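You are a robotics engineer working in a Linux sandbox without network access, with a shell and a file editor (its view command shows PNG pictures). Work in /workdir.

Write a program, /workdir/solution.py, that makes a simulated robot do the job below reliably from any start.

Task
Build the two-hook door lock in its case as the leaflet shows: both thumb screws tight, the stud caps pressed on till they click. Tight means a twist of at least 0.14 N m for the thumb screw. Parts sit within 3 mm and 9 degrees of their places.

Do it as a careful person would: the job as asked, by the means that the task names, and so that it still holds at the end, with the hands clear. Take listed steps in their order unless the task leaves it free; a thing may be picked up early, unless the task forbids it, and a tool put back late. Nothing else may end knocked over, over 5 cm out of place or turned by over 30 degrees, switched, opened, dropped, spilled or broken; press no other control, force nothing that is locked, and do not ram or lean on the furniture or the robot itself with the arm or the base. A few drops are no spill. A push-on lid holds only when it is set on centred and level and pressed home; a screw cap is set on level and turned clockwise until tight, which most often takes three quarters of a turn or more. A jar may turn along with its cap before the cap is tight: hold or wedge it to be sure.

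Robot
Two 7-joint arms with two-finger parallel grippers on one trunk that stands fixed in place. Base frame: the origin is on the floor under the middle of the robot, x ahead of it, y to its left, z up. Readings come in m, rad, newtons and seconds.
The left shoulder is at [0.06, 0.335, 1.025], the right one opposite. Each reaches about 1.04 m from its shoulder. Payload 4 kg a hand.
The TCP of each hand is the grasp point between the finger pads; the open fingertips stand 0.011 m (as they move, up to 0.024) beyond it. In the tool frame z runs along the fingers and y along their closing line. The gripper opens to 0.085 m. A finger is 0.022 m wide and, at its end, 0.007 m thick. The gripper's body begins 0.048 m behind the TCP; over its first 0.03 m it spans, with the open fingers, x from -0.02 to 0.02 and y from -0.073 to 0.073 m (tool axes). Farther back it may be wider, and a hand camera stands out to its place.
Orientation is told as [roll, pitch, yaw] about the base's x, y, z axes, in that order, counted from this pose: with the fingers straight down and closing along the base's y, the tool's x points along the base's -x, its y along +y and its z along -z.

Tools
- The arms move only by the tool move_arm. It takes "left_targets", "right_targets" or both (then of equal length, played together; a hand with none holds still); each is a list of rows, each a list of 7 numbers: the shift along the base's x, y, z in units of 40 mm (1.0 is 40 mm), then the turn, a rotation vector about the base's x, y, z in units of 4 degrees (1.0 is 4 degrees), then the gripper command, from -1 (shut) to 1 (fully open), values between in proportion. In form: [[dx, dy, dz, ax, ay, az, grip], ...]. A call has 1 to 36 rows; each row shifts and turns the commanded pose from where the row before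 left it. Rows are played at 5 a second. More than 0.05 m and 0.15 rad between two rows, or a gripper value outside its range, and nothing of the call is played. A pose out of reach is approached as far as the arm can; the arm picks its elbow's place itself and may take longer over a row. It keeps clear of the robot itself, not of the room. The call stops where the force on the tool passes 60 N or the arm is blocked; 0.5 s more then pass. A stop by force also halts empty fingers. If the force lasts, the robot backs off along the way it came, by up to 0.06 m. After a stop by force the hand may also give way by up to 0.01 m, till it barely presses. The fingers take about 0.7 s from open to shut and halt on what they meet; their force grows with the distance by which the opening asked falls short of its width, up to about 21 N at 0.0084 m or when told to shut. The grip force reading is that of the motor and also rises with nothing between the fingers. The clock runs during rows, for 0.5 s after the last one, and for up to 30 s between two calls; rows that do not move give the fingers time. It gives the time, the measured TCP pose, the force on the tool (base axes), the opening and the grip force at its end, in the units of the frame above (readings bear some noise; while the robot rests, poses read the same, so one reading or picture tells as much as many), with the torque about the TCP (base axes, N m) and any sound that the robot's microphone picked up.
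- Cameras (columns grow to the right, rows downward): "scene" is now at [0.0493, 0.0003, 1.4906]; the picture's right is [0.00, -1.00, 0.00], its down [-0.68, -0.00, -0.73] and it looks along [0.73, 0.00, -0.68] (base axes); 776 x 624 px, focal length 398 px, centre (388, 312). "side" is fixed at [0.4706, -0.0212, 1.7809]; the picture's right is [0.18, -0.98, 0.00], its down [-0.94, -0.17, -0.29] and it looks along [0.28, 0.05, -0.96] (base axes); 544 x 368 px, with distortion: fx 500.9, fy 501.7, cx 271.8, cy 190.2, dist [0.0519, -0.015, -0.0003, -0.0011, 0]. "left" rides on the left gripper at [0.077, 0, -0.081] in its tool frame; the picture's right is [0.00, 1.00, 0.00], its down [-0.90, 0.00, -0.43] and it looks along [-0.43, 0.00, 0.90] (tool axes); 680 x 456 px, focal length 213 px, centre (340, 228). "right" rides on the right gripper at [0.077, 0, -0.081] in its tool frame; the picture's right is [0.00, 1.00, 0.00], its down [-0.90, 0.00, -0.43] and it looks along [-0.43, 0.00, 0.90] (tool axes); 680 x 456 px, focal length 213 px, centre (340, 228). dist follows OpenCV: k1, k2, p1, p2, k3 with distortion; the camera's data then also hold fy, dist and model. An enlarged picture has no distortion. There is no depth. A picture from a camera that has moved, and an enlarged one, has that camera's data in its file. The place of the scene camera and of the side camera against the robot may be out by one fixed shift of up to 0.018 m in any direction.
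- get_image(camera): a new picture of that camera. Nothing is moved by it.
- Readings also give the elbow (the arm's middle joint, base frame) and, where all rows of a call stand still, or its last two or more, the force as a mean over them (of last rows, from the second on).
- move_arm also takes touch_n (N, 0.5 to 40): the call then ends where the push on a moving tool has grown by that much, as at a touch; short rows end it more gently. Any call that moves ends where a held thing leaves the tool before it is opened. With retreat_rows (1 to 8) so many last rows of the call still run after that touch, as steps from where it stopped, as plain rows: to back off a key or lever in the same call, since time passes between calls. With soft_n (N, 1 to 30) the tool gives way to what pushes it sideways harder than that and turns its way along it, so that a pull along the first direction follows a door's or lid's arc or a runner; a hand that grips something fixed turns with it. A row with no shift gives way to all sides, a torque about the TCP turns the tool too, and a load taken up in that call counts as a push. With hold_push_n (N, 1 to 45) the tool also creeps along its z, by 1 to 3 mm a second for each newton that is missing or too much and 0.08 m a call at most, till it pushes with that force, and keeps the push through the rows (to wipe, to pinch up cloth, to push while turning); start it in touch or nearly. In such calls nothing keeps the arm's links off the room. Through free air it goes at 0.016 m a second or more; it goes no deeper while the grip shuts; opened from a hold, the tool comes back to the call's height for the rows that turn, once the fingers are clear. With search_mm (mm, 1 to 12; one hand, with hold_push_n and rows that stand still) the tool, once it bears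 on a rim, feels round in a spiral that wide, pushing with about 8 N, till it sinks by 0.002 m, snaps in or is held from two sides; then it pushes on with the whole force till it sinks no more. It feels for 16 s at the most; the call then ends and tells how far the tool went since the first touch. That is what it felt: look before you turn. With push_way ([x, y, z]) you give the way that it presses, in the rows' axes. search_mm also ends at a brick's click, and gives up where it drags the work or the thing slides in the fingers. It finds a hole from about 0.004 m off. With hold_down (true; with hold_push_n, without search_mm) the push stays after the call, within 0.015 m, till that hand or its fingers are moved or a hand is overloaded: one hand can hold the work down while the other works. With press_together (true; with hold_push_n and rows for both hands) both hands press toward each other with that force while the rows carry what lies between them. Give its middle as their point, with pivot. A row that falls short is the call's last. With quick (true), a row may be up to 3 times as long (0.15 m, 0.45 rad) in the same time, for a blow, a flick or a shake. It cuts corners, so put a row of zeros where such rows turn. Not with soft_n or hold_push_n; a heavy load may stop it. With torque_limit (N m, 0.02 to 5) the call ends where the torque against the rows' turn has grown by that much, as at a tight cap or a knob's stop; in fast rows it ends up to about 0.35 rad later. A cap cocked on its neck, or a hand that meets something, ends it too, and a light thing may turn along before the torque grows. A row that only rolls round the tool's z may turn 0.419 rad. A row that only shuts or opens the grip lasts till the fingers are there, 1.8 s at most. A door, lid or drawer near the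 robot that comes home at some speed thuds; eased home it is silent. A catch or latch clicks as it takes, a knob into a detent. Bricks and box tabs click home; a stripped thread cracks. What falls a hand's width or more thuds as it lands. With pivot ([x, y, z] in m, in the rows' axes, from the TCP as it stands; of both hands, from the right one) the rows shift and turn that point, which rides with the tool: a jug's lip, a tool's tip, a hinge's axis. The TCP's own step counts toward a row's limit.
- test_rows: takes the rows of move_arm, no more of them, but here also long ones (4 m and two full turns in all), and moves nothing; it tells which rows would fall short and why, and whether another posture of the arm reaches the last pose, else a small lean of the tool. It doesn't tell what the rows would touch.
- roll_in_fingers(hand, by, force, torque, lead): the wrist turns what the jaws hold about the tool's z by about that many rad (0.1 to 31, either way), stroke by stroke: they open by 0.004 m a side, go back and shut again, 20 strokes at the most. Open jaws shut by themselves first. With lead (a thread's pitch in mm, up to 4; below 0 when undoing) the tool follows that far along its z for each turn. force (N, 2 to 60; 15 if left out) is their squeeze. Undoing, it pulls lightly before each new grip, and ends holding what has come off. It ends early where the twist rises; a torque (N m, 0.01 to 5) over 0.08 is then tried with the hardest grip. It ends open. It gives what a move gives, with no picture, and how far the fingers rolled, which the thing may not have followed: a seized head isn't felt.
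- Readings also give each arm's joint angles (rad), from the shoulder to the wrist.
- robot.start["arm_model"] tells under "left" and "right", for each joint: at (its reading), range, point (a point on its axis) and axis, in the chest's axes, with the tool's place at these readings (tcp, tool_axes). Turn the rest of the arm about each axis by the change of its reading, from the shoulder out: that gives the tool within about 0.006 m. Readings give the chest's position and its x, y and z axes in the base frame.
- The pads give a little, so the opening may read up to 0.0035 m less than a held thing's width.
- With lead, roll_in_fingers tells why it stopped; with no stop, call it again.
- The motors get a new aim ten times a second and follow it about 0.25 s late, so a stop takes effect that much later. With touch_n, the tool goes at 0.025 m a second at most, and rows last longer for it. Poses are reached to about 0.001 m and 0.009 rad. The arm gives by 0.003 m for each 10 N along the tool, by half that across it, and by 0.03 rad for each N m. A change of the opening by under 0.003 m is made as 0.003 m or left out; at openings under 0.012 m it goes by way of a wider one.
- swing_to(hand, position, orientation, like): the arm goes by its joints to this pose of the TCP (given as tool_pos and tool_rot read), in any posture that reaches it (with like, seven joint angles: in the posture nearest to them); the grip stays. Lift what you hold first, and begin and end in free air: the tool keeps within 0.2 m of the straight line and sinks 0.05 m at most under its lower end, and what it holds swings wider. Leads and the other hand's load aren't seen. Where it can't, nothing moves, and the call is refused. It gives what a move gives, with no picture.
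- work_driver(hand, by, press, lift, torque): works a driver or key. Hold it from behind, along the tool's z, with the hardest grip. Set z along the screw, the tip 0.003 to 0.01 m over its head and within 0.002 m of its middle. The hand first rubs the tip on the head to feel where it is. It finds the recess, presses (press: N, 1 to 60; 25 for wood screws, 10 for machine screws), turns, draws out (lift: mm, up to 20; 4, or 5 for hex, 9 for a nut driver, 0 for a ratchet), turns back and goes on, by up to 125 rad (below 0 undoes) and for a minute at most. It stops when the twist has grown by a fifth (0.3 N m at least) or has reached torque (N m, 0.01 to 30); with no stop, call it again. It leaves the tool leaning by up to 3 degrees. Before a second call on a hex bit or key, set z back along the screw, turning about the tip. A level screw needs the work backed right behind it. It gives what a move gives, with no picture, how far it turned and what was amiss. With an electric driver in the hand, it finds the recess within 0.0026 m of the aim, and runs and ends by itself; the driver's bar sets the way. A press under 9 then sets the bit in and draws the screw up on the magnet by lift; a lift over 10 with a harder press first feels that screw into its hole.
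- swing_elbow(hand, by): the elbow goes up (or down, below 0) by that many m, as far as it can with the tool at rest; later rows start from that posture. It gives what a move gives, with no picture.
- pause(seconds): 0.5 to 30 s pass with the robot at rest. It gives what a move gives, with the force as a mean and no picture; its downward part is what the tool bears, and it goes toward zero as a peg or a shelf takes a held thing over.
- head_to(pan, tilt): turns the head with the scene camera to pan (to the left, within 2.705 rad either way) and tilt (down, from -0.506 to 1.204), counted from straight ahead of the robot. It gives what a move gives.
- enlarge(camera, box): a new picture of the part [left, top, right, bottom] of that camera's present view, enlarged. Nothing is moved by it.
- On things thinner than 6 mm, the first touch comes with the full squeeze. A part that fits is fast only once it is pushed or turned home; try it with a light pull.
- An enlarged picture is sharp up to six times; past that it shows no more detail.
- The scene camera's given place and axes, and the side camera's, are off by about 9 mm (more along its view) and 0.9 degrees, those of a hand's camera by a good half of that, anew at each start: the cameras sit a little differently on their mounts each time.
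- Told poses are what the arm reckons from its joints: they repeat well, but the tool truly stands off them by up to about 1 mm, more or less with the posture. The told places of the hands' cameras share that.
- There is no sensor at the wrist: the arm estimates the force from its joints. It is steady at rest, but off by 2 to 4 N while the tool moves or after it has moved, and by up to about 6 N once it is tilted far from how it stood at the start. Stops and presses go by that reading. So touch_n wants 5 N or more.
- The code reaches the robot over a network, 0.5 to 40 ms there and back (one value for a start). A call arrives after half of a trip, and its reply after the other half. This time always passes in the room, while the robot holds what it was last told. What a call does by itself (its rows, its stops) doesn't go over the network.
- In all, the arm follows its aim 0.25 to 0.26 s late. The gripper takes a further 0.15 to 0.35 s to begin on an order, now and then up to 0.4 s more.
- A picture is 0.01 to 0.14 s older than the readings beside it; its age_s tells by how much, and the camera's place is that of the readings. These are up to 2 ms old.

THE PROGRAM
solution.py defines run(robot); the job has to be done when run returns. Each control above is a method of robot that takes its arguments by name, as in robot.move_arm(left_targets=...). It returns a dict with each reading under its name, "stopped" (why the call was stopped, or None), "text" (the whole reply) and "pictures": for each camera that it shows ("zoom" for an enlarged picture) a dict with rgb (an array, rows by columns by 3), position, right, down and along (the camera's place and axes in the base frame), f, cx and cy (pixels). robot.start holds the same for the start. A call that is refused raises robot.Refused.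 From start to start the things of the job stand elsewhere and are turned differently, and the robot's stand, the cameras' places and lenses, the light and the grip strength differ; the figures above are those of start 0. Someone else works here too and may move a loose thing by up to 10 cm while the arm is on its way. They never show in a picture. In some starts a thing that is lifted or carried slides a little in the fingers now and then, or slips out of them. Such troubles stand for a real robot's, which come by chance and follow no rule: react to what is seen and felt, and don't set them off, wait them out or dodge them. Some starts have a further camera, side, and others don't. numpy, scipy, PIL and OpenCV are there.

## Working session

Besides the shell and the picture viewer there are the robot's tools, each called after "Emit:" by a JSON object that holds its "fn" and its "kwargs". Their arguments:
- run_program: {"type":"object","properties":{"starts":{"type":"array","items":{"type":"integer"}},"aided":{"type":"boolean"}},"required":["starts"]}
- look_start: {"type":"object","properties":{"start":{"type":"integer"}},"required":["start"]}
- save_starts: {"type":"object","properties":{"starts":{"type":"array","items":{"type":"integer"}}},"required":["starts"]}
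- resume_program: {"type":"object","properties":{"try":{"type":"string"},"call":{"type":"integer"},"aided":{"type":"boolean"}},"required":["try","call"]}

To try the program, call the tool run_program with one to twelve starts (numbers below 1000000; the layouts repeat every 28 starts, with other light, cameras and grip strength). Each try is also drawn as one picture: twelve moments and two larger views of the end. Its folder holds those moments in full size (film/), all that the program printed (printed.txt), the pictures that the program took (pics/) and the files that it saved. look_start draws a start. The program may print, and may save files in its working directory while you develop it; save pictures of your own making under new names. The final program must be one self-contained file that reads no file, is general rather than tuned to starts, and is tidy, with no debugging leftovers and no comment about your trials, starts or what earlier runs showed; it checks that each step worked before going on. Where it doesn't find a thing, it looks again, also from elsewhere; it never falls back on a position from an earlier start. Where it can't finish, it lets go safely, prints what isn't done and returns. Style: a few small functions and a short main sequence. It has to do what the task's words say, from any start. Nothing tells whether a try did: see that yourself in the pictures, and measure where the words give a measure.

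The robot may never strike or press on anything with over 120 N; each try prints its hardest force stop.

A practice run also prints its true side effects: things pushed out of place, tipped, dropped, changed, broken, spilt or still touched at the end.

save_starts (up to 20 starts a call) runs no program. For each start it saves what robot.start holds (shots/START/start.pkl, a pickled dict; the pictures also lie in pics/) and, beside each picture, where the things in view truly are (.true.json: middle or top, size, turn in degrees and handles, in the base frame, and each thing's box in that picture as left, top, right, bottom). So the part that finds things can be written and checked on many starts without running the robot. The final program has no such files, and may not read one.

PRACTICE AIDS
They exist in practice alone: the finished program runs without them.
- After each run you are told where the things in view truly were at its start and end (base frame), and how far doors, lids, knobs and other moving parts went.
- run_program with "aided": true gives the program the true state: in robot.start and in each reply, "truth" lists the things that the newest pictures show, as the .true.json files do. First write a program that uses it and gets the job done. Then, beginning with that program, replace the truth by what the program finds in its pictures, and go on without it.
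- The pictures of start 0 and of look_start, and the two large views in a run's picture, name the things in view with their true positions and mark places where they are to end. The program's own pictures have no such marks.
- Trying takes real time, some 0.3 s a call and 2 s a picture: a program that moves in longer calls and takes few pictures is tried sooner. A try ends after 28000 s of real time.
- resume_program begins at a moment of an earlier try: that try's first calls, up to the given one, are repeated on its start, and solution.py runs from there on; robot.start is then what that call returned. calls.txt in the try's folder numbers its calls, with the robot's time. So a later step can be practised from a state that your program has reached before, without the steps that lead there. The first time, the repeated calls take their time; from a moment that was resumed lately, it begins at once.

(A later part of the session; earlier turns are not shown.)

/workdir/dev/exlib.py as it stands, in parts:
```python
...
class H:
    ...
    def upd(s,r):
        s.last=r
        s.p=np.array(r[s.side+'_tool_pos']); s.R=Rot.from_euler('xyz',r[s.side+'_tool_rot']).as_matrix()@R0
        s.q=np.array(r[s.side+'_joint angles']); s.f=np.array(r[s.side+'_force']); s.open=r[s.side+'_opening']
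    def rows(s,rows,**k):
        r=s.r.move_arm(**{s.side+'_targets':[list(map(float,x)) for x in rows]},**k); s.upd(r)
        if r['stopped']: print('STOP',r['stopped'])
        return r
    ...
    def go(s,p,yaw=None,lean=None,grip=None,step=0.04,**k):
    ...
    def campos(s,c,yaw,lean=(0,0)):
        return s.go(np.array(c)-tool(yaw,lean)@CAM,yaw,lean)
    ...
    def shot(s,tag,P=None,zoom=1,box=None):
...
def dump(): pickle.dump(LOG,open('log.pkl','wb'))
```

Emit:
{"fn": "run_program", "kwargs": {"starts": [0,1,2,3]}}

```text
start 0: the program ran to its end; ended at 46 s after 46 calls; force stops 0; side effects: none; picture: runs/005_start0/film.png
truly, at the start (base frame, m): lock case middle [0.752, 0.008, 0.754], turned -94.0 degrees; lock hook middle [0.619, 0.213, 0.748], turned -76.0 degrees; guide block middle [0.598, 0.067, 0.748], turned 54.0 degrees; lock hook middle [0.707, 0.395, 0.748], turned 4.0 degrees; guide block middle [0.683, 0.174, 0.748], turned -177.0 degrees; drive hub middle [0.541, 0.234, 0.748], turned 137.0 degrees; strike plunger middle [0.586, 0.359, 0.745], turned 170.0 degrees; detent block middle [0.564, 0.411, 0.747], turned -107.0 degrees; drive bar middle [0.743, 0.239, 0.753], turned -90.0 degrees; faceplate middle [0.612, -0.102, 0.749], turned -92.0 degrees; lock cover middle [0.825, 0.248, 0.764], turned 90.0 degrees; square spindle middle [0.835, -0.305, 0.765], turned -90.0 degrees; backplate middle [0.767, -0.224, 0.744], turned -104.0 degrees; key cylinder middle [0.604, -0.307, 0.751], turned 158.0 degrees; thumb lever middle [0.705, -0.384, 0.748], turned 175.0 degrees; pull handle middle [0.679, -0.191, 0.761], turned 105.0 degrees
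truly, at the end (base frame, m): lock case middle [0.752, 0.008, 0.754], turned -94.0 degrees; lock hook middle [0.619, 0.213, 0.748], turned -76.0 degrees; guide block middle [0.598, 0.067, 0.748], turned 54.0 degrees; lock hook middle [0.707, 0.395, 0.748], turned 4.0 degrees; guide block middle [0.683, 0.174, 0.748], turned -177.0 degrees; drive hub middle [0.541, 0.234, 0.748], turned 137.0 degrees; strike plunger middle [0.586, 0.359, 0.745], turned 170.0 degrees; detent block middle [0.564, 0.411, 0.747], turned -107.0 degrees; drive bar middle [0.743, 0.239, 0.753], turned -90.0 degrees; faceplate middle [0.612, -0.102, 0.749], turned -92.0 degrees; lock cover middle [0.825, 0.248, 0.764], turned 90.0 degrees; square spindle middle [0.835, -0.305, 0.765], turned -90.0 degrees; backplate middle [0.767, -0.224, 0.744], turned -104.0 degrees; key cylinder middle [0.604, -0.307, 0.751], turned 158.0 degrees; thumb lever middle [0.705, -0.384, 0.748], turned 175.0 degrees; pull handle middle [0.679, -0.191, 0.761], turned 105.0 degrees
 -0.8  0.4] [ 0.36  0.04 -0.07] [2.1 1.8 1.2]
  corr [-0.1  0.6 -0.2] [-0.16 -0.    0.56] [1.3 1.7 2.4]
  down [ -0.8  -0.1 -21. ] [-0.24  0.08  0.44] [0.4 2.5 1.2]
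  still [ -1.1   0.2 -20.5] [-0.16 -0.    0.56] [0.3 2.3 1.1]
right go [ 0.585 -0.062  0.84 ] -99 [0. 0.] err mm [ 0.5 -0.2  1. ] deg [ 0.3   0.07 -0.21] q [ 0.288  0.881 -0.361  1.225  0.307  1.086  0.738] t 29.9
  corr [ 0.6 -0.  -0.6] [-0.15  0.14 -0.1 ] [-0.8  0.7  3.9]
  corr [-0.5 -0.   0.6] [-0.15  0.14 -0.1 ] [0.7 0.6 4.2]
  corr [-0.  -0.  -0.6] [ 0.13 -0.31  0.3 ] [0.8 0.7 3. ]
  down [  0.1   0.1 -20.9] [ 0.13 -0.31  0.3 ] [2.8 0.8 1.3]
  still [ -0.1   0.3 -20.9] [ 0.13 -0.31  0.3 ] [2.4 1.1 1.4]
right go [ 0.604 -0.126  0.84 ] -86 [0. 0.] err mm [-0.2 -0.  -0.1] deg [ 0.18 -0.1  -0.1 ] q [ 0.145  0.874 -0.421  1.265  0.361  1.073  1.033] t 35.7
  corr [-0.1 -0.   0.1] [ 0.    0.   -0.33] [0.  0.3 1.7]
  corr [-0.1 -0.   0. ] [0.   0.   0.18] [0.  0.5 2. ]
  corr [-0.1 -0.   0. ] [0.   0.   0.18] [0.1 0.5 1.9]
  down [  0.2  -0.2 -20.3] [0.   0.   0.18] [-0.4  0.7  1.6]
  still [  0.3  -0.3 -19.8] [0.   0.   0.18] [-0.3  0.8  1.6]
right go [ 0.586 -0.004  0.84 ] -95 [0. 0.] err mm [ 0.2  0.1 -0.8] deg [-0.4   0.03 -0.17] q [ 0.387  0.958 -0.387  1.07   0.347  1.176  0.73 ] t 41.4
  corr [-0.3  0.4  0.5] [ 0.29 -0.02 -0.06] [-1.4  0.9  0.6]
  corr [-0.4 -0.8  0.7] [ 0.29 -0.02 -0.06] [-1.2  0.6  0.4]
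  corr [ 0.8  0.6 -0.4] [-0.23 -0.04 -0.06] [-1.6 -0.3  1. ]
  down [  0.5   0.5 -21. ] [-0.29 -0.03 -0.06] [ 0.9 -1.4  1. ]
  still [  0.4   0.6 -21. ] [-0.23 -0.04 -0.06] [ 1.1 -1.6  1.1]
time_s: 46.2
left_tool_pos: [0.4313, 0.1599, 1.0645]
left_tool_rot: [0.0, 0.0, 0.002]
left_force: [-0.5, -0.4, 0.1]
left_mean force: [-0.54, -0.33, 0.06]
left_moment: [0.1, 0.04, 0.06]
left_opening: 0.0852
left_grasp_force: 0.1
left_joint angles: [-0.082, 0.311, -0.698, 1.504, 0.202, 1.398, 2.513]
left_elbow: [0.1838, 0.3472, 1.427]
right_tool_pos: [0.5868, -0.0033, 0.819]
right_tool_rot: [0.001, -0.004, -1.653]
right_force: [1.1, -1.6, 1.1]
right_mean force: [1.16, -1.56, 1.05]
right_moment: [0.05, 0.17, 0.11]
right_opening: 0.0852
right_grasp_force: 0.1
right_joint angles: [0.387, 0.983, -0.382, 1.089, 0.354, 1.134, 0.726]
right_elbow: [0.3851, -0.2042, 1.2608]
right joints allow a turn about the tool's z of: [4.363, -2.618]
chest position: [-0.0, -0.0001, 1.0247]
chest axes: [[1.0, 0.0, 0.0], [0.0, 1.0, 0.0], [0.0, 0.0, 1.0]]
head pan, tilt: [0.002, 0.75]
real 46.87819528579712 robot 46.2 21:28:17

start 1: the program ran to its end; ended at 47 s after 46 calls; force stops 0; side effects: none; picture: runs/005_start1/film.png
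truly, at the start (base frame, m): lock case middle [0.689, -0.089, 0.754], turned -86.0 degrees; lock hook middle [0.532, 0.236, 0.748], turned 54.0 degrees; guide block middle [0.808, 0.047, 0.748], turned 85.0 degrees; lock hook middle [0.645, 0.084, 0.748], turned 36.0 degrees; guide block middle [0.6, 0.009, 0.748], turned -9.0 degrees; drive hub middle [0.721, 0.093, 0.748], turned -179.0 degrees; strike plunger middle [0.673, 0.375, 0.745], turned 137.0 degrees; detent block middle [0.646, 0.204, 0.747], turned 115.0 degrees; drive bar middle [0.707, 0.23, 0.753], turned -88.0 degrees; faceplate middle [0.524, -0.097, 0.749], turned -99.0 degrees; lock cover middle [0.784, 0.232, 0.764], turned -88.0 degrees; square spindle middle [0.785, -0.355, 0.765], turned -90.0 degrees; backplate middle [0.754, -0.459, 0.744], turned -1.0 degrees; key cylinder middle [0.779, -0.034, 0.751], turned 39.0 degrees; thumb lever middle [0.552, -0.352, 0.748], turned 51.0 degrees; pull handle middle [0.644, -0.321, 0.761], turned -84.0 degrees
truly, at the end (base frame, m): lock case middle [0.689, -0.089, 0.754], turned -86.0 degrees; lock hook middle [0.532, 0.236, 0.748], turned 54.0 degrees; guide block middle [0.808, 0.047, 0.748], turned 85.0 degrees; lock hook middle [0.645, 0.084, 0.748], turned 36.0 degrees; guide block middle [0.6, 0.009, 0.748], turned -9.0 degrees; drive hub middle [0.721, 0.093, 0.748], turned -179.0 degrees; strike plunger middle [0.673, 0.375, 0.745], turned 137.0 degrees; detent block middle [0.646, 0.204, 0.747], turned 115.0 degrees; drive bar middle [0.707, 0.23, 0.753], turned -88.0 degrees; faceplate middle [0.524, -0.097, 0.749], turned -99.0 degrees; lock cover middle [0.784, 0.232, 0.764], turned -88.0 degrees; square spindle middle [0.785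, -0.355, 0.765], turned -90.0 degrees; backplate middle [0.754, -0.459, 0.744], turned -1.0 degrees; key cylinder middle [0.779, -0.034, 0.751], turned 39.0 degrees; thumb lever middle [0.552, -0.352, 0.748], turned 51.0 degrees; pull handle middle [0.644, -0.321, 0.761], turned -84.0 degrees
24] [ 4.1 -3.7 -0.8]
  corr [0.1 0.3 0. ] [0.08 0.24 0.33] [ 5.2 -2.8  1.6]
  down [ -0.9   1.7 -19.7] [-0.12  0.12  0.22] [ 3.8 -2.8  1. ]
  still [ -0.8   1.6 -19.6] [-0.12  0.12  0.22] [ 4.  -2.7  0.6]
right go [ 0.585 -0.062  0.84 ] -99 [0. 0.] err mm [-1.6  0.9 -1. ] deg [-1.1  0.  -0.1] q [ 0.162  0.965 -0.696  1.211  0.625  1.185  0.532] t 30.6
  corr [ 0.4 -0.1  0.6] [-0.19 -0.09 -0.04] [-0.6 -0.1 -0.2]
  corr [-0.1  0.2 -0.7] [-0.1   0.48 -0.04] [-1.2  0.8  0. ]
  corr [-0.2  0.2 -0.3] [-0.12 -0.04  0.02] [ 0.3  0.2 -0.4]
  down [  0.2   0.4 -20.6] [-0.11  0.02  0.02] [0.7 0.5 0.3]
  still [  0.3   0.3 -20.2] [-0.12 -0.04  0.02] [0.5 0.5 0.2]
right go [ 0.604 -0.126  0.84 ] -86 [0. 0.] err mm [-0.4  0.6  0.8] deg [ 0.3  -0.21  0.3 ] q [ 0.     0.96  -0.756  1.262  0.656  1.161  0.852] t 36.6
  corr [-0.1 -1.1 -0.8] [ 0.1   0.29 -0.39] [ 0.1  0.7 -0.4]
  corr [-0.2  0.1  0.3] [ 0.13 -0.16  0.07] [-0.9  0.   0.4]
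  corr [0.7 0.1 0.2] [-0.39 -0.14  0.07] [-0.8 -0.6  1.2]
  down [  0.1   0.1 -20.4] [-0.39 -0.14  0.07] [-0.9  0.9  0. ]
  still [  0.1   0.1 -19.9] [-0.39 -0.14  0.07] [-0.9  0.8  0.1]
right go [ 0.586 -0.004  0.84 ] -95 [0. 0.] err mm [ 1.1 -0.2 -0.9] deg [ 0.02  0.29 -0.17] q [ 0.264  1.031 -0.709  1.058  0.623  1.253  0.585] t 42.5
  corr [-0.4  0.3  0.9] [ 0.16 -0.13 -0.06] [-0.5  0.5 -0.4]
  corr [-0.4  0.3 -0.3] [ 0.16 -0.13 -0.06] [0.3 1.4 0. ]
  corr [ 0.3 -0.5  0.1] [-0.29 -0.09 -0.06] [-0.1  1.1 -0.2]
  down [  0.2  -0.5 -19.4] [-0.41 -0.08 -0.06] [-0.2 -0.1 -1.3]
  still [  0.2  -0.5 -19.3] [-0.29 -0.09 -0.06] [-0.2 -0.1 -1.1]
time_s: 47.4
left_tool_pos: [0.5316, 0.1139, 0.9858]
left_tool_rot: [0.0, 0.0, 0.002]
left_force: [-0.6, -1.4, -0.6]
left_mean force: [-0.59, -1.43, -0.65]
left_moment: [0.24, 0.03, -0.01]
left_opening: 0.0852
left_grasp_force: 0.0
left_joint angles: [0.129, 0.604, -0.534, 1.304, 0.304, 1.314, 2.48]
left_elbow: [0.295, 0.3061, 1.373]
right_tool_pos: [0.5866, -0.0044, 0.8207]
right_tool_rot: [0.002, -0.005, -1.653]
right_force: [-0.2, -0.1, -1.1]
right_mean force: [-0.14, -0.12, -1.23]
right_moment: [0.06, -0.08, -0.03]
right_opening: 0.0852
right_grasp_force: 0.1
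right_joint angles: [0.269, 1.047, -0.693, 1.086, 0.639, 1.21, 0.569]
right_elbow: [0.4109, -0.24, 1.2391]
right joints allow a turn about the tool's z of: [4.363, -2.618]
chest position: [0.0002, 0.0, 1.0248]
chest axes: [[1.0, 0.0, 0.0], [0.0, 1.0, 0.0], [0.0, 0.0, 1.0]]
head pan, tilt: [-0.007, 0.85]
real 53.73431134223938 robot 47.4 21:28:24

start 2: the program crashed; ended at 21 s after 23 calls; force stops 0; side effects: none; picture: runs/005_start2/film.png
truly, at the start (base frame, m): lock case middle [0.7, -0.15, 0.754], turned -90.0 degrees; lock hook middle [0.631, 0.229, 0.748], turned -171.0 degrees; guide block middle [0.638, -0.017, 0.748], turned -42.0 degrees; lock hook middle [0.629, 0.071, 0.748], turned -172.0 degrees; guide block middle [0.633, -0.227, 0.748], turned 59.0 degrees; drive hub middle [0.607, -0.143, 0.748], turned 50.0 degrees; strike plunger middle [0.542, 0.061, 0.745], turned -99.0 degrees; detent block middle [0.6, -0.09, 0.747], turned 154.0 degrees; drive bar middle [0.698, 0.105, 0.753], turned -101.0 degrees; faceplate middle [0.536, -0.126, 0.749], turned -91.0 degrees; lock cover middle [0.753, 0.201, 0.761], turned -88.0 degrees; square spindle middle [0.785, -0.455, 0.765], turned -90.0 degrees; backplate middle [0.723, -0.393, 0.744], turned -86.0 degrees; key cylinder middle [0.827, -0.531, 0.751], turned -129.0 degrees; thumb lever middle [0.547, -0.327, 0.748], turned 70.0 degrees; pull handle middle [0.594, -0.399, 0.761], turned -85.0 degrees
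truly, at the end (base frame, m): lock case middle [0.7, -0.15, 0.754], turned -90.0 degrees; lock hook middle [0.631, 0.229, 0.748], turned -171.0 degrees; guide block middle [0.638, -0.017, 0.748], turned -42.0 degrees; lock hook middle [0.629, 0.071, 0.748], turned -172.0 degrees; guide block middle [0.633, -0.227, 0.748], turned 59.0 degrees; drive hub middle [0.607, -0.143, 0.748], turned 50.0 degrees; strike plunger middle [0.542, 0.061, 0.745], turned -99.0 degrees; detent block middle [0.6, -0.09, 0.747], turned 154.0 degrees; drive bar middle [0.698, 0.105, 0.753], turned -101.0 degrees; faceplate middle [0.536, -0.126, 0.749], turned -91.0 degrees; lock cover middle [0.753, 0.201, 0.761], turned -88.0 degrees; square spindle middle [0.785, -0.455, 0.765], turned -90.0 degrees; backplate middle [0.723, -0.393, 0.744], turned -86.0 degrees; key cylinder middle [0.827, -0.531, 0.751], turned -129.0 degrees; thumb lever middle [0.547, -0.327, 0.748], turned 70.0 degrees; pull handle middle [0.594, -0.399, 0.761], turned -85.0 degrees
till [ -61.5 -167.7   59.3] [-1.100e-01 -5.000e-02  5.299e+01] [ 0.1  0.4 -0.8]
still [ -61.5 -167.7   59.2] [-1.600e-01  5.000e-02  5.299e+01] [ 0.1  0.5 -0.7]
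dx 0.2 [ -61.5 -167.7   59.2] [-1.600e-01  5.000e-02  5.299e+01] [ 0.1  0.5 -0.5]
dx 0.2 [ -61.5 -167.7   59.2] [-1.600e-01  5.000e-02  5.299e+01] [ 0.1  0.6 -0.8]
dx 0.2 [ -60.6 -168.1   59.5] [-1.100e-01 -5.000e-02  5.299e+01] [-0.1  0.6 -0.5]
dx 0.5 [ -60.6 -168.    59.4] [-1.600e-01  5.000e-02  5.299e+01] [-0.1  0.8 -0.5]
dx 0.5 [ -60.6 -168.    59.4] [-1.100e-01 -5.000e-02  5.299e+01] [-0.1  0.7 -0.5]
dx -0.5 [ -60.6 -168.    59.4] [-1.600e-01  5.000e-02  5.299e+01] [ 0.   0.6 -0.4]
dx -0.5 [ -60.6 -168.    59.4] [-1.600e-01  5.000e-02  5.299e+01] [ 0.   0.7 -0.5]
dx -0.5 [ -61.7 -167.8   59.2] [-1.100e-01 -5.000e-02  5.299e+01] [ 0.3  0.8 -1.3]
dx 1 [ -60.6 -168.    59.5] [-1.600e-01  5.000e-02  5.299e+01] [ 0.   0.6 -1. ]
dx -1 [ -61.6 -167.9   59.6] [-1.100e-01 -5.000e-02  5.299e+01] [ 0.4  1.  -1. ]
dx -1 [ -62.7 -167.6   59.5] [-1.100e-01 -5.000e-02  5.299e+01] [ 1.   0.6 -1.2]
dx 2 [ -60.6 -167.8   59.4] [-1.600e-01  5.000e-02  5.299e+01] [ 0.3  0.7 -1. ]
dy 0.3 [ -60.6 -166.7   59.4] [-1.600e-01  5.000e-02  5.299e+01] [ 0.3  0.9 -1.2]
dy 0.3 [ -60.6 -166.8   59.4] [-1.600e-01  5.000e-02  5.299e+01] [ 0.2  0.8 -1.5]
dy -0.3 [ -60.6 -166.8   59.4] [-1.600e-01  5.000e-02  5.299e+01] [ 0.3  0.8 -1.2]
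dy -0.3 [ -60.6 -168.1   59.3] [-1.600e-01  5.000e-02  5.299e+01] [ 0.   0.8 -0.7]
dy -0.3 [ -60.6 -168.    59.3] [-1.100e-01 -5.000e-02  5.299e+01] [ 0.1  1.  -0.8]
dy 1 [ -60.3 -167.    59.5] [-1.600e-01  5.000e-02  5.299e+01] [ 0.9  0.5 -0.8]
Traceback (most recent call last):
  File "solution.py", line 66, in run
    R.go(p,yaw); Rt=tool(yaw)
    ~~~~^^^^^^^
  File "solution.py", line 32, in go
    for i in range(0,n,36): r=s.rows(rows[i:i+36],**k)
                              ~~~~~~^^^^^^^^^^^^^^^^^^
  File "solution.py", line 18, in rows
    r=s.r.move_arm(**{s.side+'_targets':[list(map(float,x)) for x in rows]},**k); s.upd(r)
Refused: row 1 steps farther than a row can; nothing moved

start 3: the program ran to its end; ended at 46 s after 46 calls; force stops 0; side effects: none; picture: runs/005_start3/film.png
truly, at the start (base frame, m): lock case middle [0.718, 0.086, 0.754], turned -83.0 degrees; lock hook middle [0.617, -0.013, 0.748], turned 6.0 degrees; guide block middle [0.563, 0.454, 0.748], turned -103.0 degrees; lock hook middle [0.598, 0.379, 0.748], turned 93.0 degrees; guide block middle [0.609, 0.216, 0.748], turned 11.0 degrees; drive hub middle [0.798, 0.183, 0.748], turned -37.0 degrees; strike plunger middle [0.636, 0.169, 0.745], turned 57.0 degrees; detent block middle [0.523, 0.253, 0.747], turned -108.0 degrees; drive bar middle [0.692, 0.329, 0.753], turned -86.0 degrees; faceplate middle [0.527, 0.062, 0.749], turned -94.0 degrees; lock cover middle [0.84, 0.362, 0.762], turned -32.0 degrees; square spindle middle [0.785, -0.255, 0.765], turned -90.0 degrees; backplate middle [0.693, -0.172, 0.744], turned 79.0 degrees; key cylinder middle [0.578, -0.242, 0.751], turned -153.0 degrees; thumb lever middle [0.608, -0.299, 0.748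], turned 78.0 degrees; pull handle middle [0.764, -0.373, 0.761], turned -91.0 degrees
truly, at the end (base frame, m): lock case middle [0.718, 0.086, 0.754], turned -83.0 degrees; lock hook middle [0.617, -0.013, 0.748], turned 6.0 degrees; guide block middle [0.563, 0.454, 0.748], turned -103.0 degrees; lock hook middle [0.598, 0.379, 0.748], turned 93.0 degrees; guide block middle [0.609, 0.216, 0.748], turned 11.0 degrees; drive hub middle [0.798, 0.183, 0.748], turned -37.0 degrees; strike plunger middle [0.636, 0.169, 0.745], turned 57.0 degrees; detent block middle [0.523, 0.253, 0.747], turned -108.0 degrees; drive bar middle [0.692, 0.329, 0.753], turned -86.0 degrees; faceplate middle [0.527, 0.062, 0.749], turned -94.0 degrees; lock cover middle [0.84, 0.362, 0.762], turned -32.0 degrees; square spindle middle [0.785, -0.255, 0.765], turned -90.0 degrees; backplate middle [0.693, -0.172, 0.744], turned 79.0 degrees; key cylinder middle [0.578, -0.242, 0.751], turned -153.0 degrees; thumb lever middle [0.608, -0.299, 0.748], turned 78.0 degrees; pull handle middle [0.764, -0.373, 0.761], turned -91.0 degrees
4 -0.3 ] [0.4 0.5 0.4]
  corr [-0.2  0.  -0.8] [-0.04 -0.2   0.22] [-0.7  0.4 -0.3]
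  down [ -0.7   0.4 -20.6] [-0.04 -0.2   0.22] [-1.  -0.3 -0.7]
  still [ -0.6   0.2 -19.9] [-0.04 -0.2   0.22] [-1.1 -0.2 -0.8]
right go [ 0.585 -0.062  0.84 ] -99 [0. 0.] err mm [-0.4 -0.4  0.3] deg [ 0.26 -0.16 -0.39] q [ 0.297  0.876 -0.344  1.234  0.295  1.075  0.742] t 29.6
  corr [ 1.   0.1 -0.1] [0.29 0.36 0.19] [-1.4  0.3  0.2]
  corr [-0.1 -0.   0. ] [-0.26 -0.19  0.19] [-0.3  0.8 -1.6]
  corr [-0.1 -0.  -0.1] [-0.26 -0.19  0.19] [-0.2  0.8 -1.6]
  down [ -0.6   0.4 -20.9] [-0.24 -0.08  0.19] [-1.4 -1.2 -0.1]
  still [ -0.4   0.4 -20.5] [-0.26 -0.19  0.19] [-1.4 -1.2  0. ]
right go [ 0.604 -0.126  0.84 ] -86 [0. 0.] err mm [-0.3  0.8  0.3] deg [0.22 0.13 0.07] q [ 0.154  0.873 -0.405  1.262  0.347  1.075  1.045] t 35.3
  corr [ 0.2 -1.1  0. ] [-0.01  0.11 -0.1 ] [ 1.1  0.6 -2. ]
  corr [ 0.1  0.2 -0.8] [-0.01  0.11 -0.1 ] [ 0.1 -0.9  0.1]
  corr [0.1 0.2 0.3] [-0.01  0.11 -0.22] [-0.3 -0.2 -0.9]
  down [ -0.5   0.1 -20. ] [-0.01  0.11 -0.1 ] [0.6 1.3 0.9]
  still [ -0.3   0.1 -19.6] [-0.01  0.11 -0.22] [0.3 1.3 0.9]
right go [ 0.586 -0.004  0.84 ] -95 [0. 0.] err mm [ 0.2 -1.  -0.6] deg [-0.24 -0.1   0.28] q [ 0.401  0.949 -0.347  1.077  0.311  1.164  0.759] t 40.9
  corr [-0.2  0.8  0.4] [-0.12 -0.1  -0.12] [ 1.3 -1.8 -0.6]
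  corr [ 0.8 -0.1 -0.1] [ 0.4  -0.03 -0.17] [-0.9 -1.1 -0.1]
  corr [-0.1 -0.1  0.8] [-0.12 -0.1  -0.17] [-0.4 -1.7 -0.9]
  down [ -0.3  -0.4 -20.1] [-0.11  0.01 -0.17] [0.3 1.4 0.9]
  still [ -0.3  -0.4 -19.8] [-0.11  0.01 -0.17] [0.2 1.4 1. ]
time_s: 45.6
left_tool_pos: [0.5023, 0.2072, 1.0549]
left_tool_rot: [-0.002, -0.002, 0.0]
left_force: [-0.6, -0.6, 0.1]
left_mean force: [-0.42, -0.71, 0.06]
left_moment: [0.22, -0.25, -0.22]
left_opening: 0.0852
left_grasp_force: 0.0
left_joint angles: [-0.204, 0.463, -0.761, 1.361, 0.316, 1.438, 2.597]
left_elbow: [0.2382, 0.3738, 1.4029]
right_tool_pos: [0.5861, -0.0043, 0.8202]
right_tool_rot: [0.0, -0.002, -1.655]
right_force: [0.2, 1.4, 1.0]
right_mean force: [0.25, 1.4, 0.97]
right_moment: [-0.18, -0.01, -0.1]
right_opening: 0.0852
right_grasp_force: 0.1
right_joint angles: [0.401, 0.969, -0.342, 1.1, 0.314, 1.121, 0.745]
right_elbow: [0.3799, -0.2002, 1.2649]
right joints allow a turn about the tool's z of: [4.363, -2.618]
chest position: [0.0001, 0.0, 1.0248]
chest axes: [[1.0, 0.0, 0.0], [0.0, 1.0, 0.0], [0.0, 0.0, 1.0]]
head pan, tilt: [0.059, 0.88]
real 52.55177712440491 robot 45.6 21:28:22
```

```bash
cd /workdir; head -50 runs/005_start0/printed.txt; head -5 runs/005_start2/printed.txt; head -3 runs/005_start1/printed.txt runs/005_start3/printed.txt; head -3 runs/005_start2/calls.txt | cut -c1-300
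```

```text
wall 21:27:31
right go [ 0.6  -0.1   0.88] -90 [0. 0.] err mm [ 0.1 -0.1 -0.3] deg [-0.17  0.   -0.13] q [ 0.197  0.841 -0.424  1.189  0.34   1.182  0.946] t 3.1
still [ 0.1 -0.6  0.1] [-0.11 -0.11 -0.01] [-1.6 -0.4  0. ]
still [ 0.1 -0.5  0.1] [-0.11 -0.11 -0.01] [-1.7  0.   0.2]
still [ 0.1 -0.5  0. ] [-0.11 -0.11 -0.01] [-1.6 -0.3  0.1]
dx 0.2 [ 0.1 -0.5  0.1] [-0.11 -0.11 -0.01] [-1.7  0.   0.1]
dx 0.2 [ 0.1 -0.5  0.1] [-0.11 -0.11 -0.01] [-1.6 -0.3  0.2]
dx 0.2 [ 0.1 -0.5  0.1] [-0.11 -0.11 -0.01] [-1.7 -0.2  0.1]
dx 0.5 [ 0.8 -0.4  0. ] [-0.11  0.   -0.01] [-1.  -0.2 -0.2]
dx 0.5 [ 0.8 -0.4  0.2] [-0.11 -0.11 -0.01] [-1.2 -0.4 -0.2]
dx -0.5 [ 0.8 -0.4  0.2] [-0.11 -0.11 -0.01] [-1.  -0.5 -0.1]
dx -0.5 [ 0.8 -0.4  0.1] [-0.11 -0.11 -0.01] [-0.9 -0.5 -0.3]
dx -0.5 [-0.1 -0.7  0.3] [-0.11 -0.11 -0.01] [-0.5 -0.4 -0.3]
dx 1 [ 0.9 -0.5  0.3] [-0.11  0.   -0.01] [-0.8 -0.3 -0.1]
dx -1 [ 0.  -0.3  0.4] [-0.11 -0.11 -0.01] [-1.  -0.6 -0.4]
dx -1 [-1.2 -0.3  0.4] [-0.11 -0.11 -0.01] [-0.6  0.1  0. ]
dx 2 [ 0.7 -0.3  0.1] [-0.11  0.   -0.01] [-1.2  0.9  0.7]
dy 0.3 [ 0.8 -0.2  0.5] [-0.11 -0.11 -0.01] [-0.8  1.   0.6]
dy 0.3 [ 0.8 -0.2  0.4] [-0.11 -0.11 -0.01] [-0.9  1.1  0.5]
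dy -0.3 [ 0.8 -0.2  0.4] [-0.11 -0.11 -0.01] [-0.8  0.8  0.7]
dy -0.3 [ 0.8 -0.2  0.4] [-0.11 -0.11 -0.01] [-0.8  1.1  0.5]
dy -0.3 [ 0.8 -0.2  0.4] [-0.11 -0.11 -0.01] [-1.   0.9  1. ]
dy 1 [0.9 0.6 0.3] [-0.11 -0.11 -0.01] [-1.   0.8  0.9]
right go [0.601 0.022 0.84 ] -45 [0. 0.] err mm [ 0.6 -0.6  0. ] deg [-0.16  0.   -0.19] q [ 0.372  1.051 -0.555  0.922  0.499  1.281  1.525] t 23.4
  corr [-0.4  0.3 -0.1] [-0.16  0.    0.04] [2.8 1.5 1.1]
  corr [ 0.2 -0.8  0.4] [ 0.36  0.04 -0.07] [2.1 1.8 1.2]
  corr [-0.1  0.6 -0.2] [-0.16 -0.    0.56] [1.3 1.7 2.4]
  down [ -0.8  -0.1 -21. ] [-0.24  0.08  0.44] [0.4 2.5 1.2]
  still [ -1.1   0.2 -20.5] [-0.16 -0.    0.56] [0.3 2.3 1.1]
right go [ 0.585 -0.062  0.84 ] -99 [0. 0.] err mm [ 0.5 -0.2  1. ] deg [ 0.3   0.07 -0.21] q [ 0.288  0.881 -0.361  1.225  0.307  1.086  0.738] t 29.9
  corr [ 0.6 -0.  -0.6] [-0.15  0.14 -0.1 ] [-0.8  0.7  3.9]
  corr [-0.5 -0.   0.6] [-0.15  0.14 -0.1 ] [0.7 0.6 4.2]
  corr [-0.  -0.  -0.6] [ 0.13 -0.31  0.3 ] [0.8 0.7 3. ]
  down [  0.1   0.1 -20.9] [ 0.13 -0.31  0.3 ] [2.8 0.8 1.3]
  still [ -0.1   0.3 -20.9] [ 0.13 -0.31  0.3 ] [2.4 1.1 1.4]
right go [ 0.604 -0.126  0.84 ] -86 [0. 0.] err mm [-0.2 -0.  -0.1] deg [ 0.18 -0.1  -0.1 ] q [ 0.145  0.874 -0.421  1.265  0.361  1.073  1.033] t 35.7
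  corr [-0.1 -0.   0.1] [ 0.    0.   -0.33] [0.  0.3 1.7]
  corr [-0.1 -0.   0. ] [0.   0.   0.18] [0.  0.5 2. ]
  corr [-0.1 -0.   0. ] [0.   0.   0.18] [0.1 0.5 1.9]
  down [  0.2  -0.2 -20.3] [0.   0.   0.18] [-0.4  0.7  1.6]
  still [  0.3  -0.3 -19.8] [0.   0.   0.18] [-0.3  0.8  1.6]
right go [ 0.586 -0.004  0.84 ] -95 [0. 0.] err mm [ 0.2  0.1 -0.8] deg [-0.4   0.03 -0.17] q [ 0.387  0.958 -0.387  1.07   0.347  1.176  0.73 ] t 41.4
  corr [-0.3  0.4  0.5] [ 0.29 -0.02 -0.06] [-1.4  0.9  0.6]
  corr [-0.4 -0.8  0.7] [ 0.29 -0.02 -0.06] [-1.2  0.6  0.4]
  corr [ 0.8  0.6 -0.4] [-0.23 -0.04 -0.06] [-1.6 -0.3  1. ]
  down [  0.5   0.5 -21. ] [-0.29 -0.03 -0.06] [ 0.9 -1.4  1. ]
  still [  0.4   0.6 -21. ] [-0.23 -0.04 -0.06] [ 1.1 -1.6  1.1]
time_s: 46.2
left_tool_pos: [0.4313, 0.1599, 1.0645]
left_tool_rot: [0.0, 0.0, 0.002]
wall 21:27:31
right go [ 0.6  -0.1   0.88] -90 [0. 0.] err mm [ -61.4 -167.2   59.6] deg [-5.000e-02 -1.600e-01  5.293e+01] q [ 0.874  1.011  1.618  1.576 -1.011  1.606 -3.065] t 1.9
still [ -61.5 -167.8   59.1] [-1.600e-01  5.000e-02  5.299e+01] [-0.1  0.4 -0.8]
still [ -61.5 -167.7   59.3] [-1.100e-01 -5.000e-02  5.299e+01] [ 0.1  0.4 -0.8]
still [ -61.5 -167.7   59.2] [-1.600e-01  5.000e-02  5.299e+01] [ 0.1  0.5 -0.7]
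==> runs/005_start1/printed.txt <==
wall 21:27:31
right go [ 0.6  -0.1   0.88] -90 [0. 0.] err mm [ 0.7  0.4 -0.3] deg [-0.29  0.17 -0.13] q [ 0.065  0.929 -0.759  1.169  0.618  1.271  0.777] t 3.0
still [0.3 0.1 0.1] [-0.23 -0.    0.1 ] [-1.1  0.6 -0.7]

==> runs/005_start3/printed.txt <==
wall 21:27:30
right go [ 0.6  -0.1   0.88] -90 [0. 0.] err mm [-0.7 -0.4 -0.9] deg [-0.23  0.06  0.1 ] q [ 0.206  0.84  -0.405  1.189  0.325  1.18   0.958] t 3.0
still [-0.8 -0.5 -0.2] [-0.11 -0.    0.33] [-0.9 -1.4 -0.8]
1 1.9 s move_arm
2 2.6 s move_arm
3 3.4 s move_arm
```

```bash
cd /workdir && cat > dev/ex4.py <<'EOF'
def home(h):
    s=h.sgn
    r=h.r.swing_to(hand=h.side,position=[.5,.36*s,1.0],orientation=[0,0,s*np.pi/2],like=[-.2*s*s,.45,-.4,1.55,.2,1.2,1.3]); h.upd(r)
    h.yaw=90*s; print('home',h.p,h.q,r['time_s'],r['stopped'])
def run(robot):
    L,R=H(robot,'left'),H(robot,'right')
    home(L); home(R)
    Z=[0,0,0,0,0,0,1]
    k=int(os.getcwd().split('start')[-1])
    for h in (L,R):
        s=h.sgn
        for j,y in enumerate((.36,.12)):
            yaw=s*90
            h.campos([.69,y*s,1.07],yaw,(20,0))
            h.rows([Z]); h.shot('survey')
            if j==0:
                h.shot('fing',box=[175,260,311,351]); h.shot('fing',box=[370,260,506,351]); h.shot('fing',box=[170,228,510,456])
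            for box in ([113,0,340,152],[340,0,567,152],[113,130,340,282],[340,130,567,282]): h.shot('tile',box=box)
        h.go([.5,.36*s,1.0],90*s,(0,0))
    dump()
    if k>3: return
    R.go([.6,-.1,.88],-90); R.rows([Z]*2)
    p0=R.p.copy(); Rt=R.R.copy()
    def val(): return np.r_[(R.p-p0)*1e3,Rot.from_matrix(R.R@Rt.T).as_rotvec(degrees=True)].round(2)
    if k==0:
        for i in range(40): R.rows([[.25/40,.25/40,.25/40,.025,.025,.025,1]]); print(.25*(i+1),val())
    if k==1:
        for i in range(14): R.rows([[.2,.2,.2,.5,.5,.5,1],Z,[-.2+.25/40,-.2+.25/40,-.2+.25/40,-.5+.025,-.5+.025,-.5+.025,1],Z,Z]); print(.25*(i+1),val())
    if k==2:
        for i in range(14): R.rows([[.2,.2,.2,0,0,0,1],Z,[-.2+.25/40,-.2+.25/40,-.2+.25/40,0,0,0,1],Z,Z],quick=True); print(.25*(i+1),val())
    if k==3:
        for i in range(14): R.rows([[.25/40,.25/40,.25/40,0,0,0,1],Z],soft_n=20); print(.25*(i+1),val())
        for i in range(14): R.rows([[-.25/40,-.25/40,-.25/40,0,0,0,1],Z],touch_n=20); print(3.5-.25*(i+1),val())
EOF
cat dev/exlib.py dev/ex4.py > solution.py
```

```text
(no output)
```

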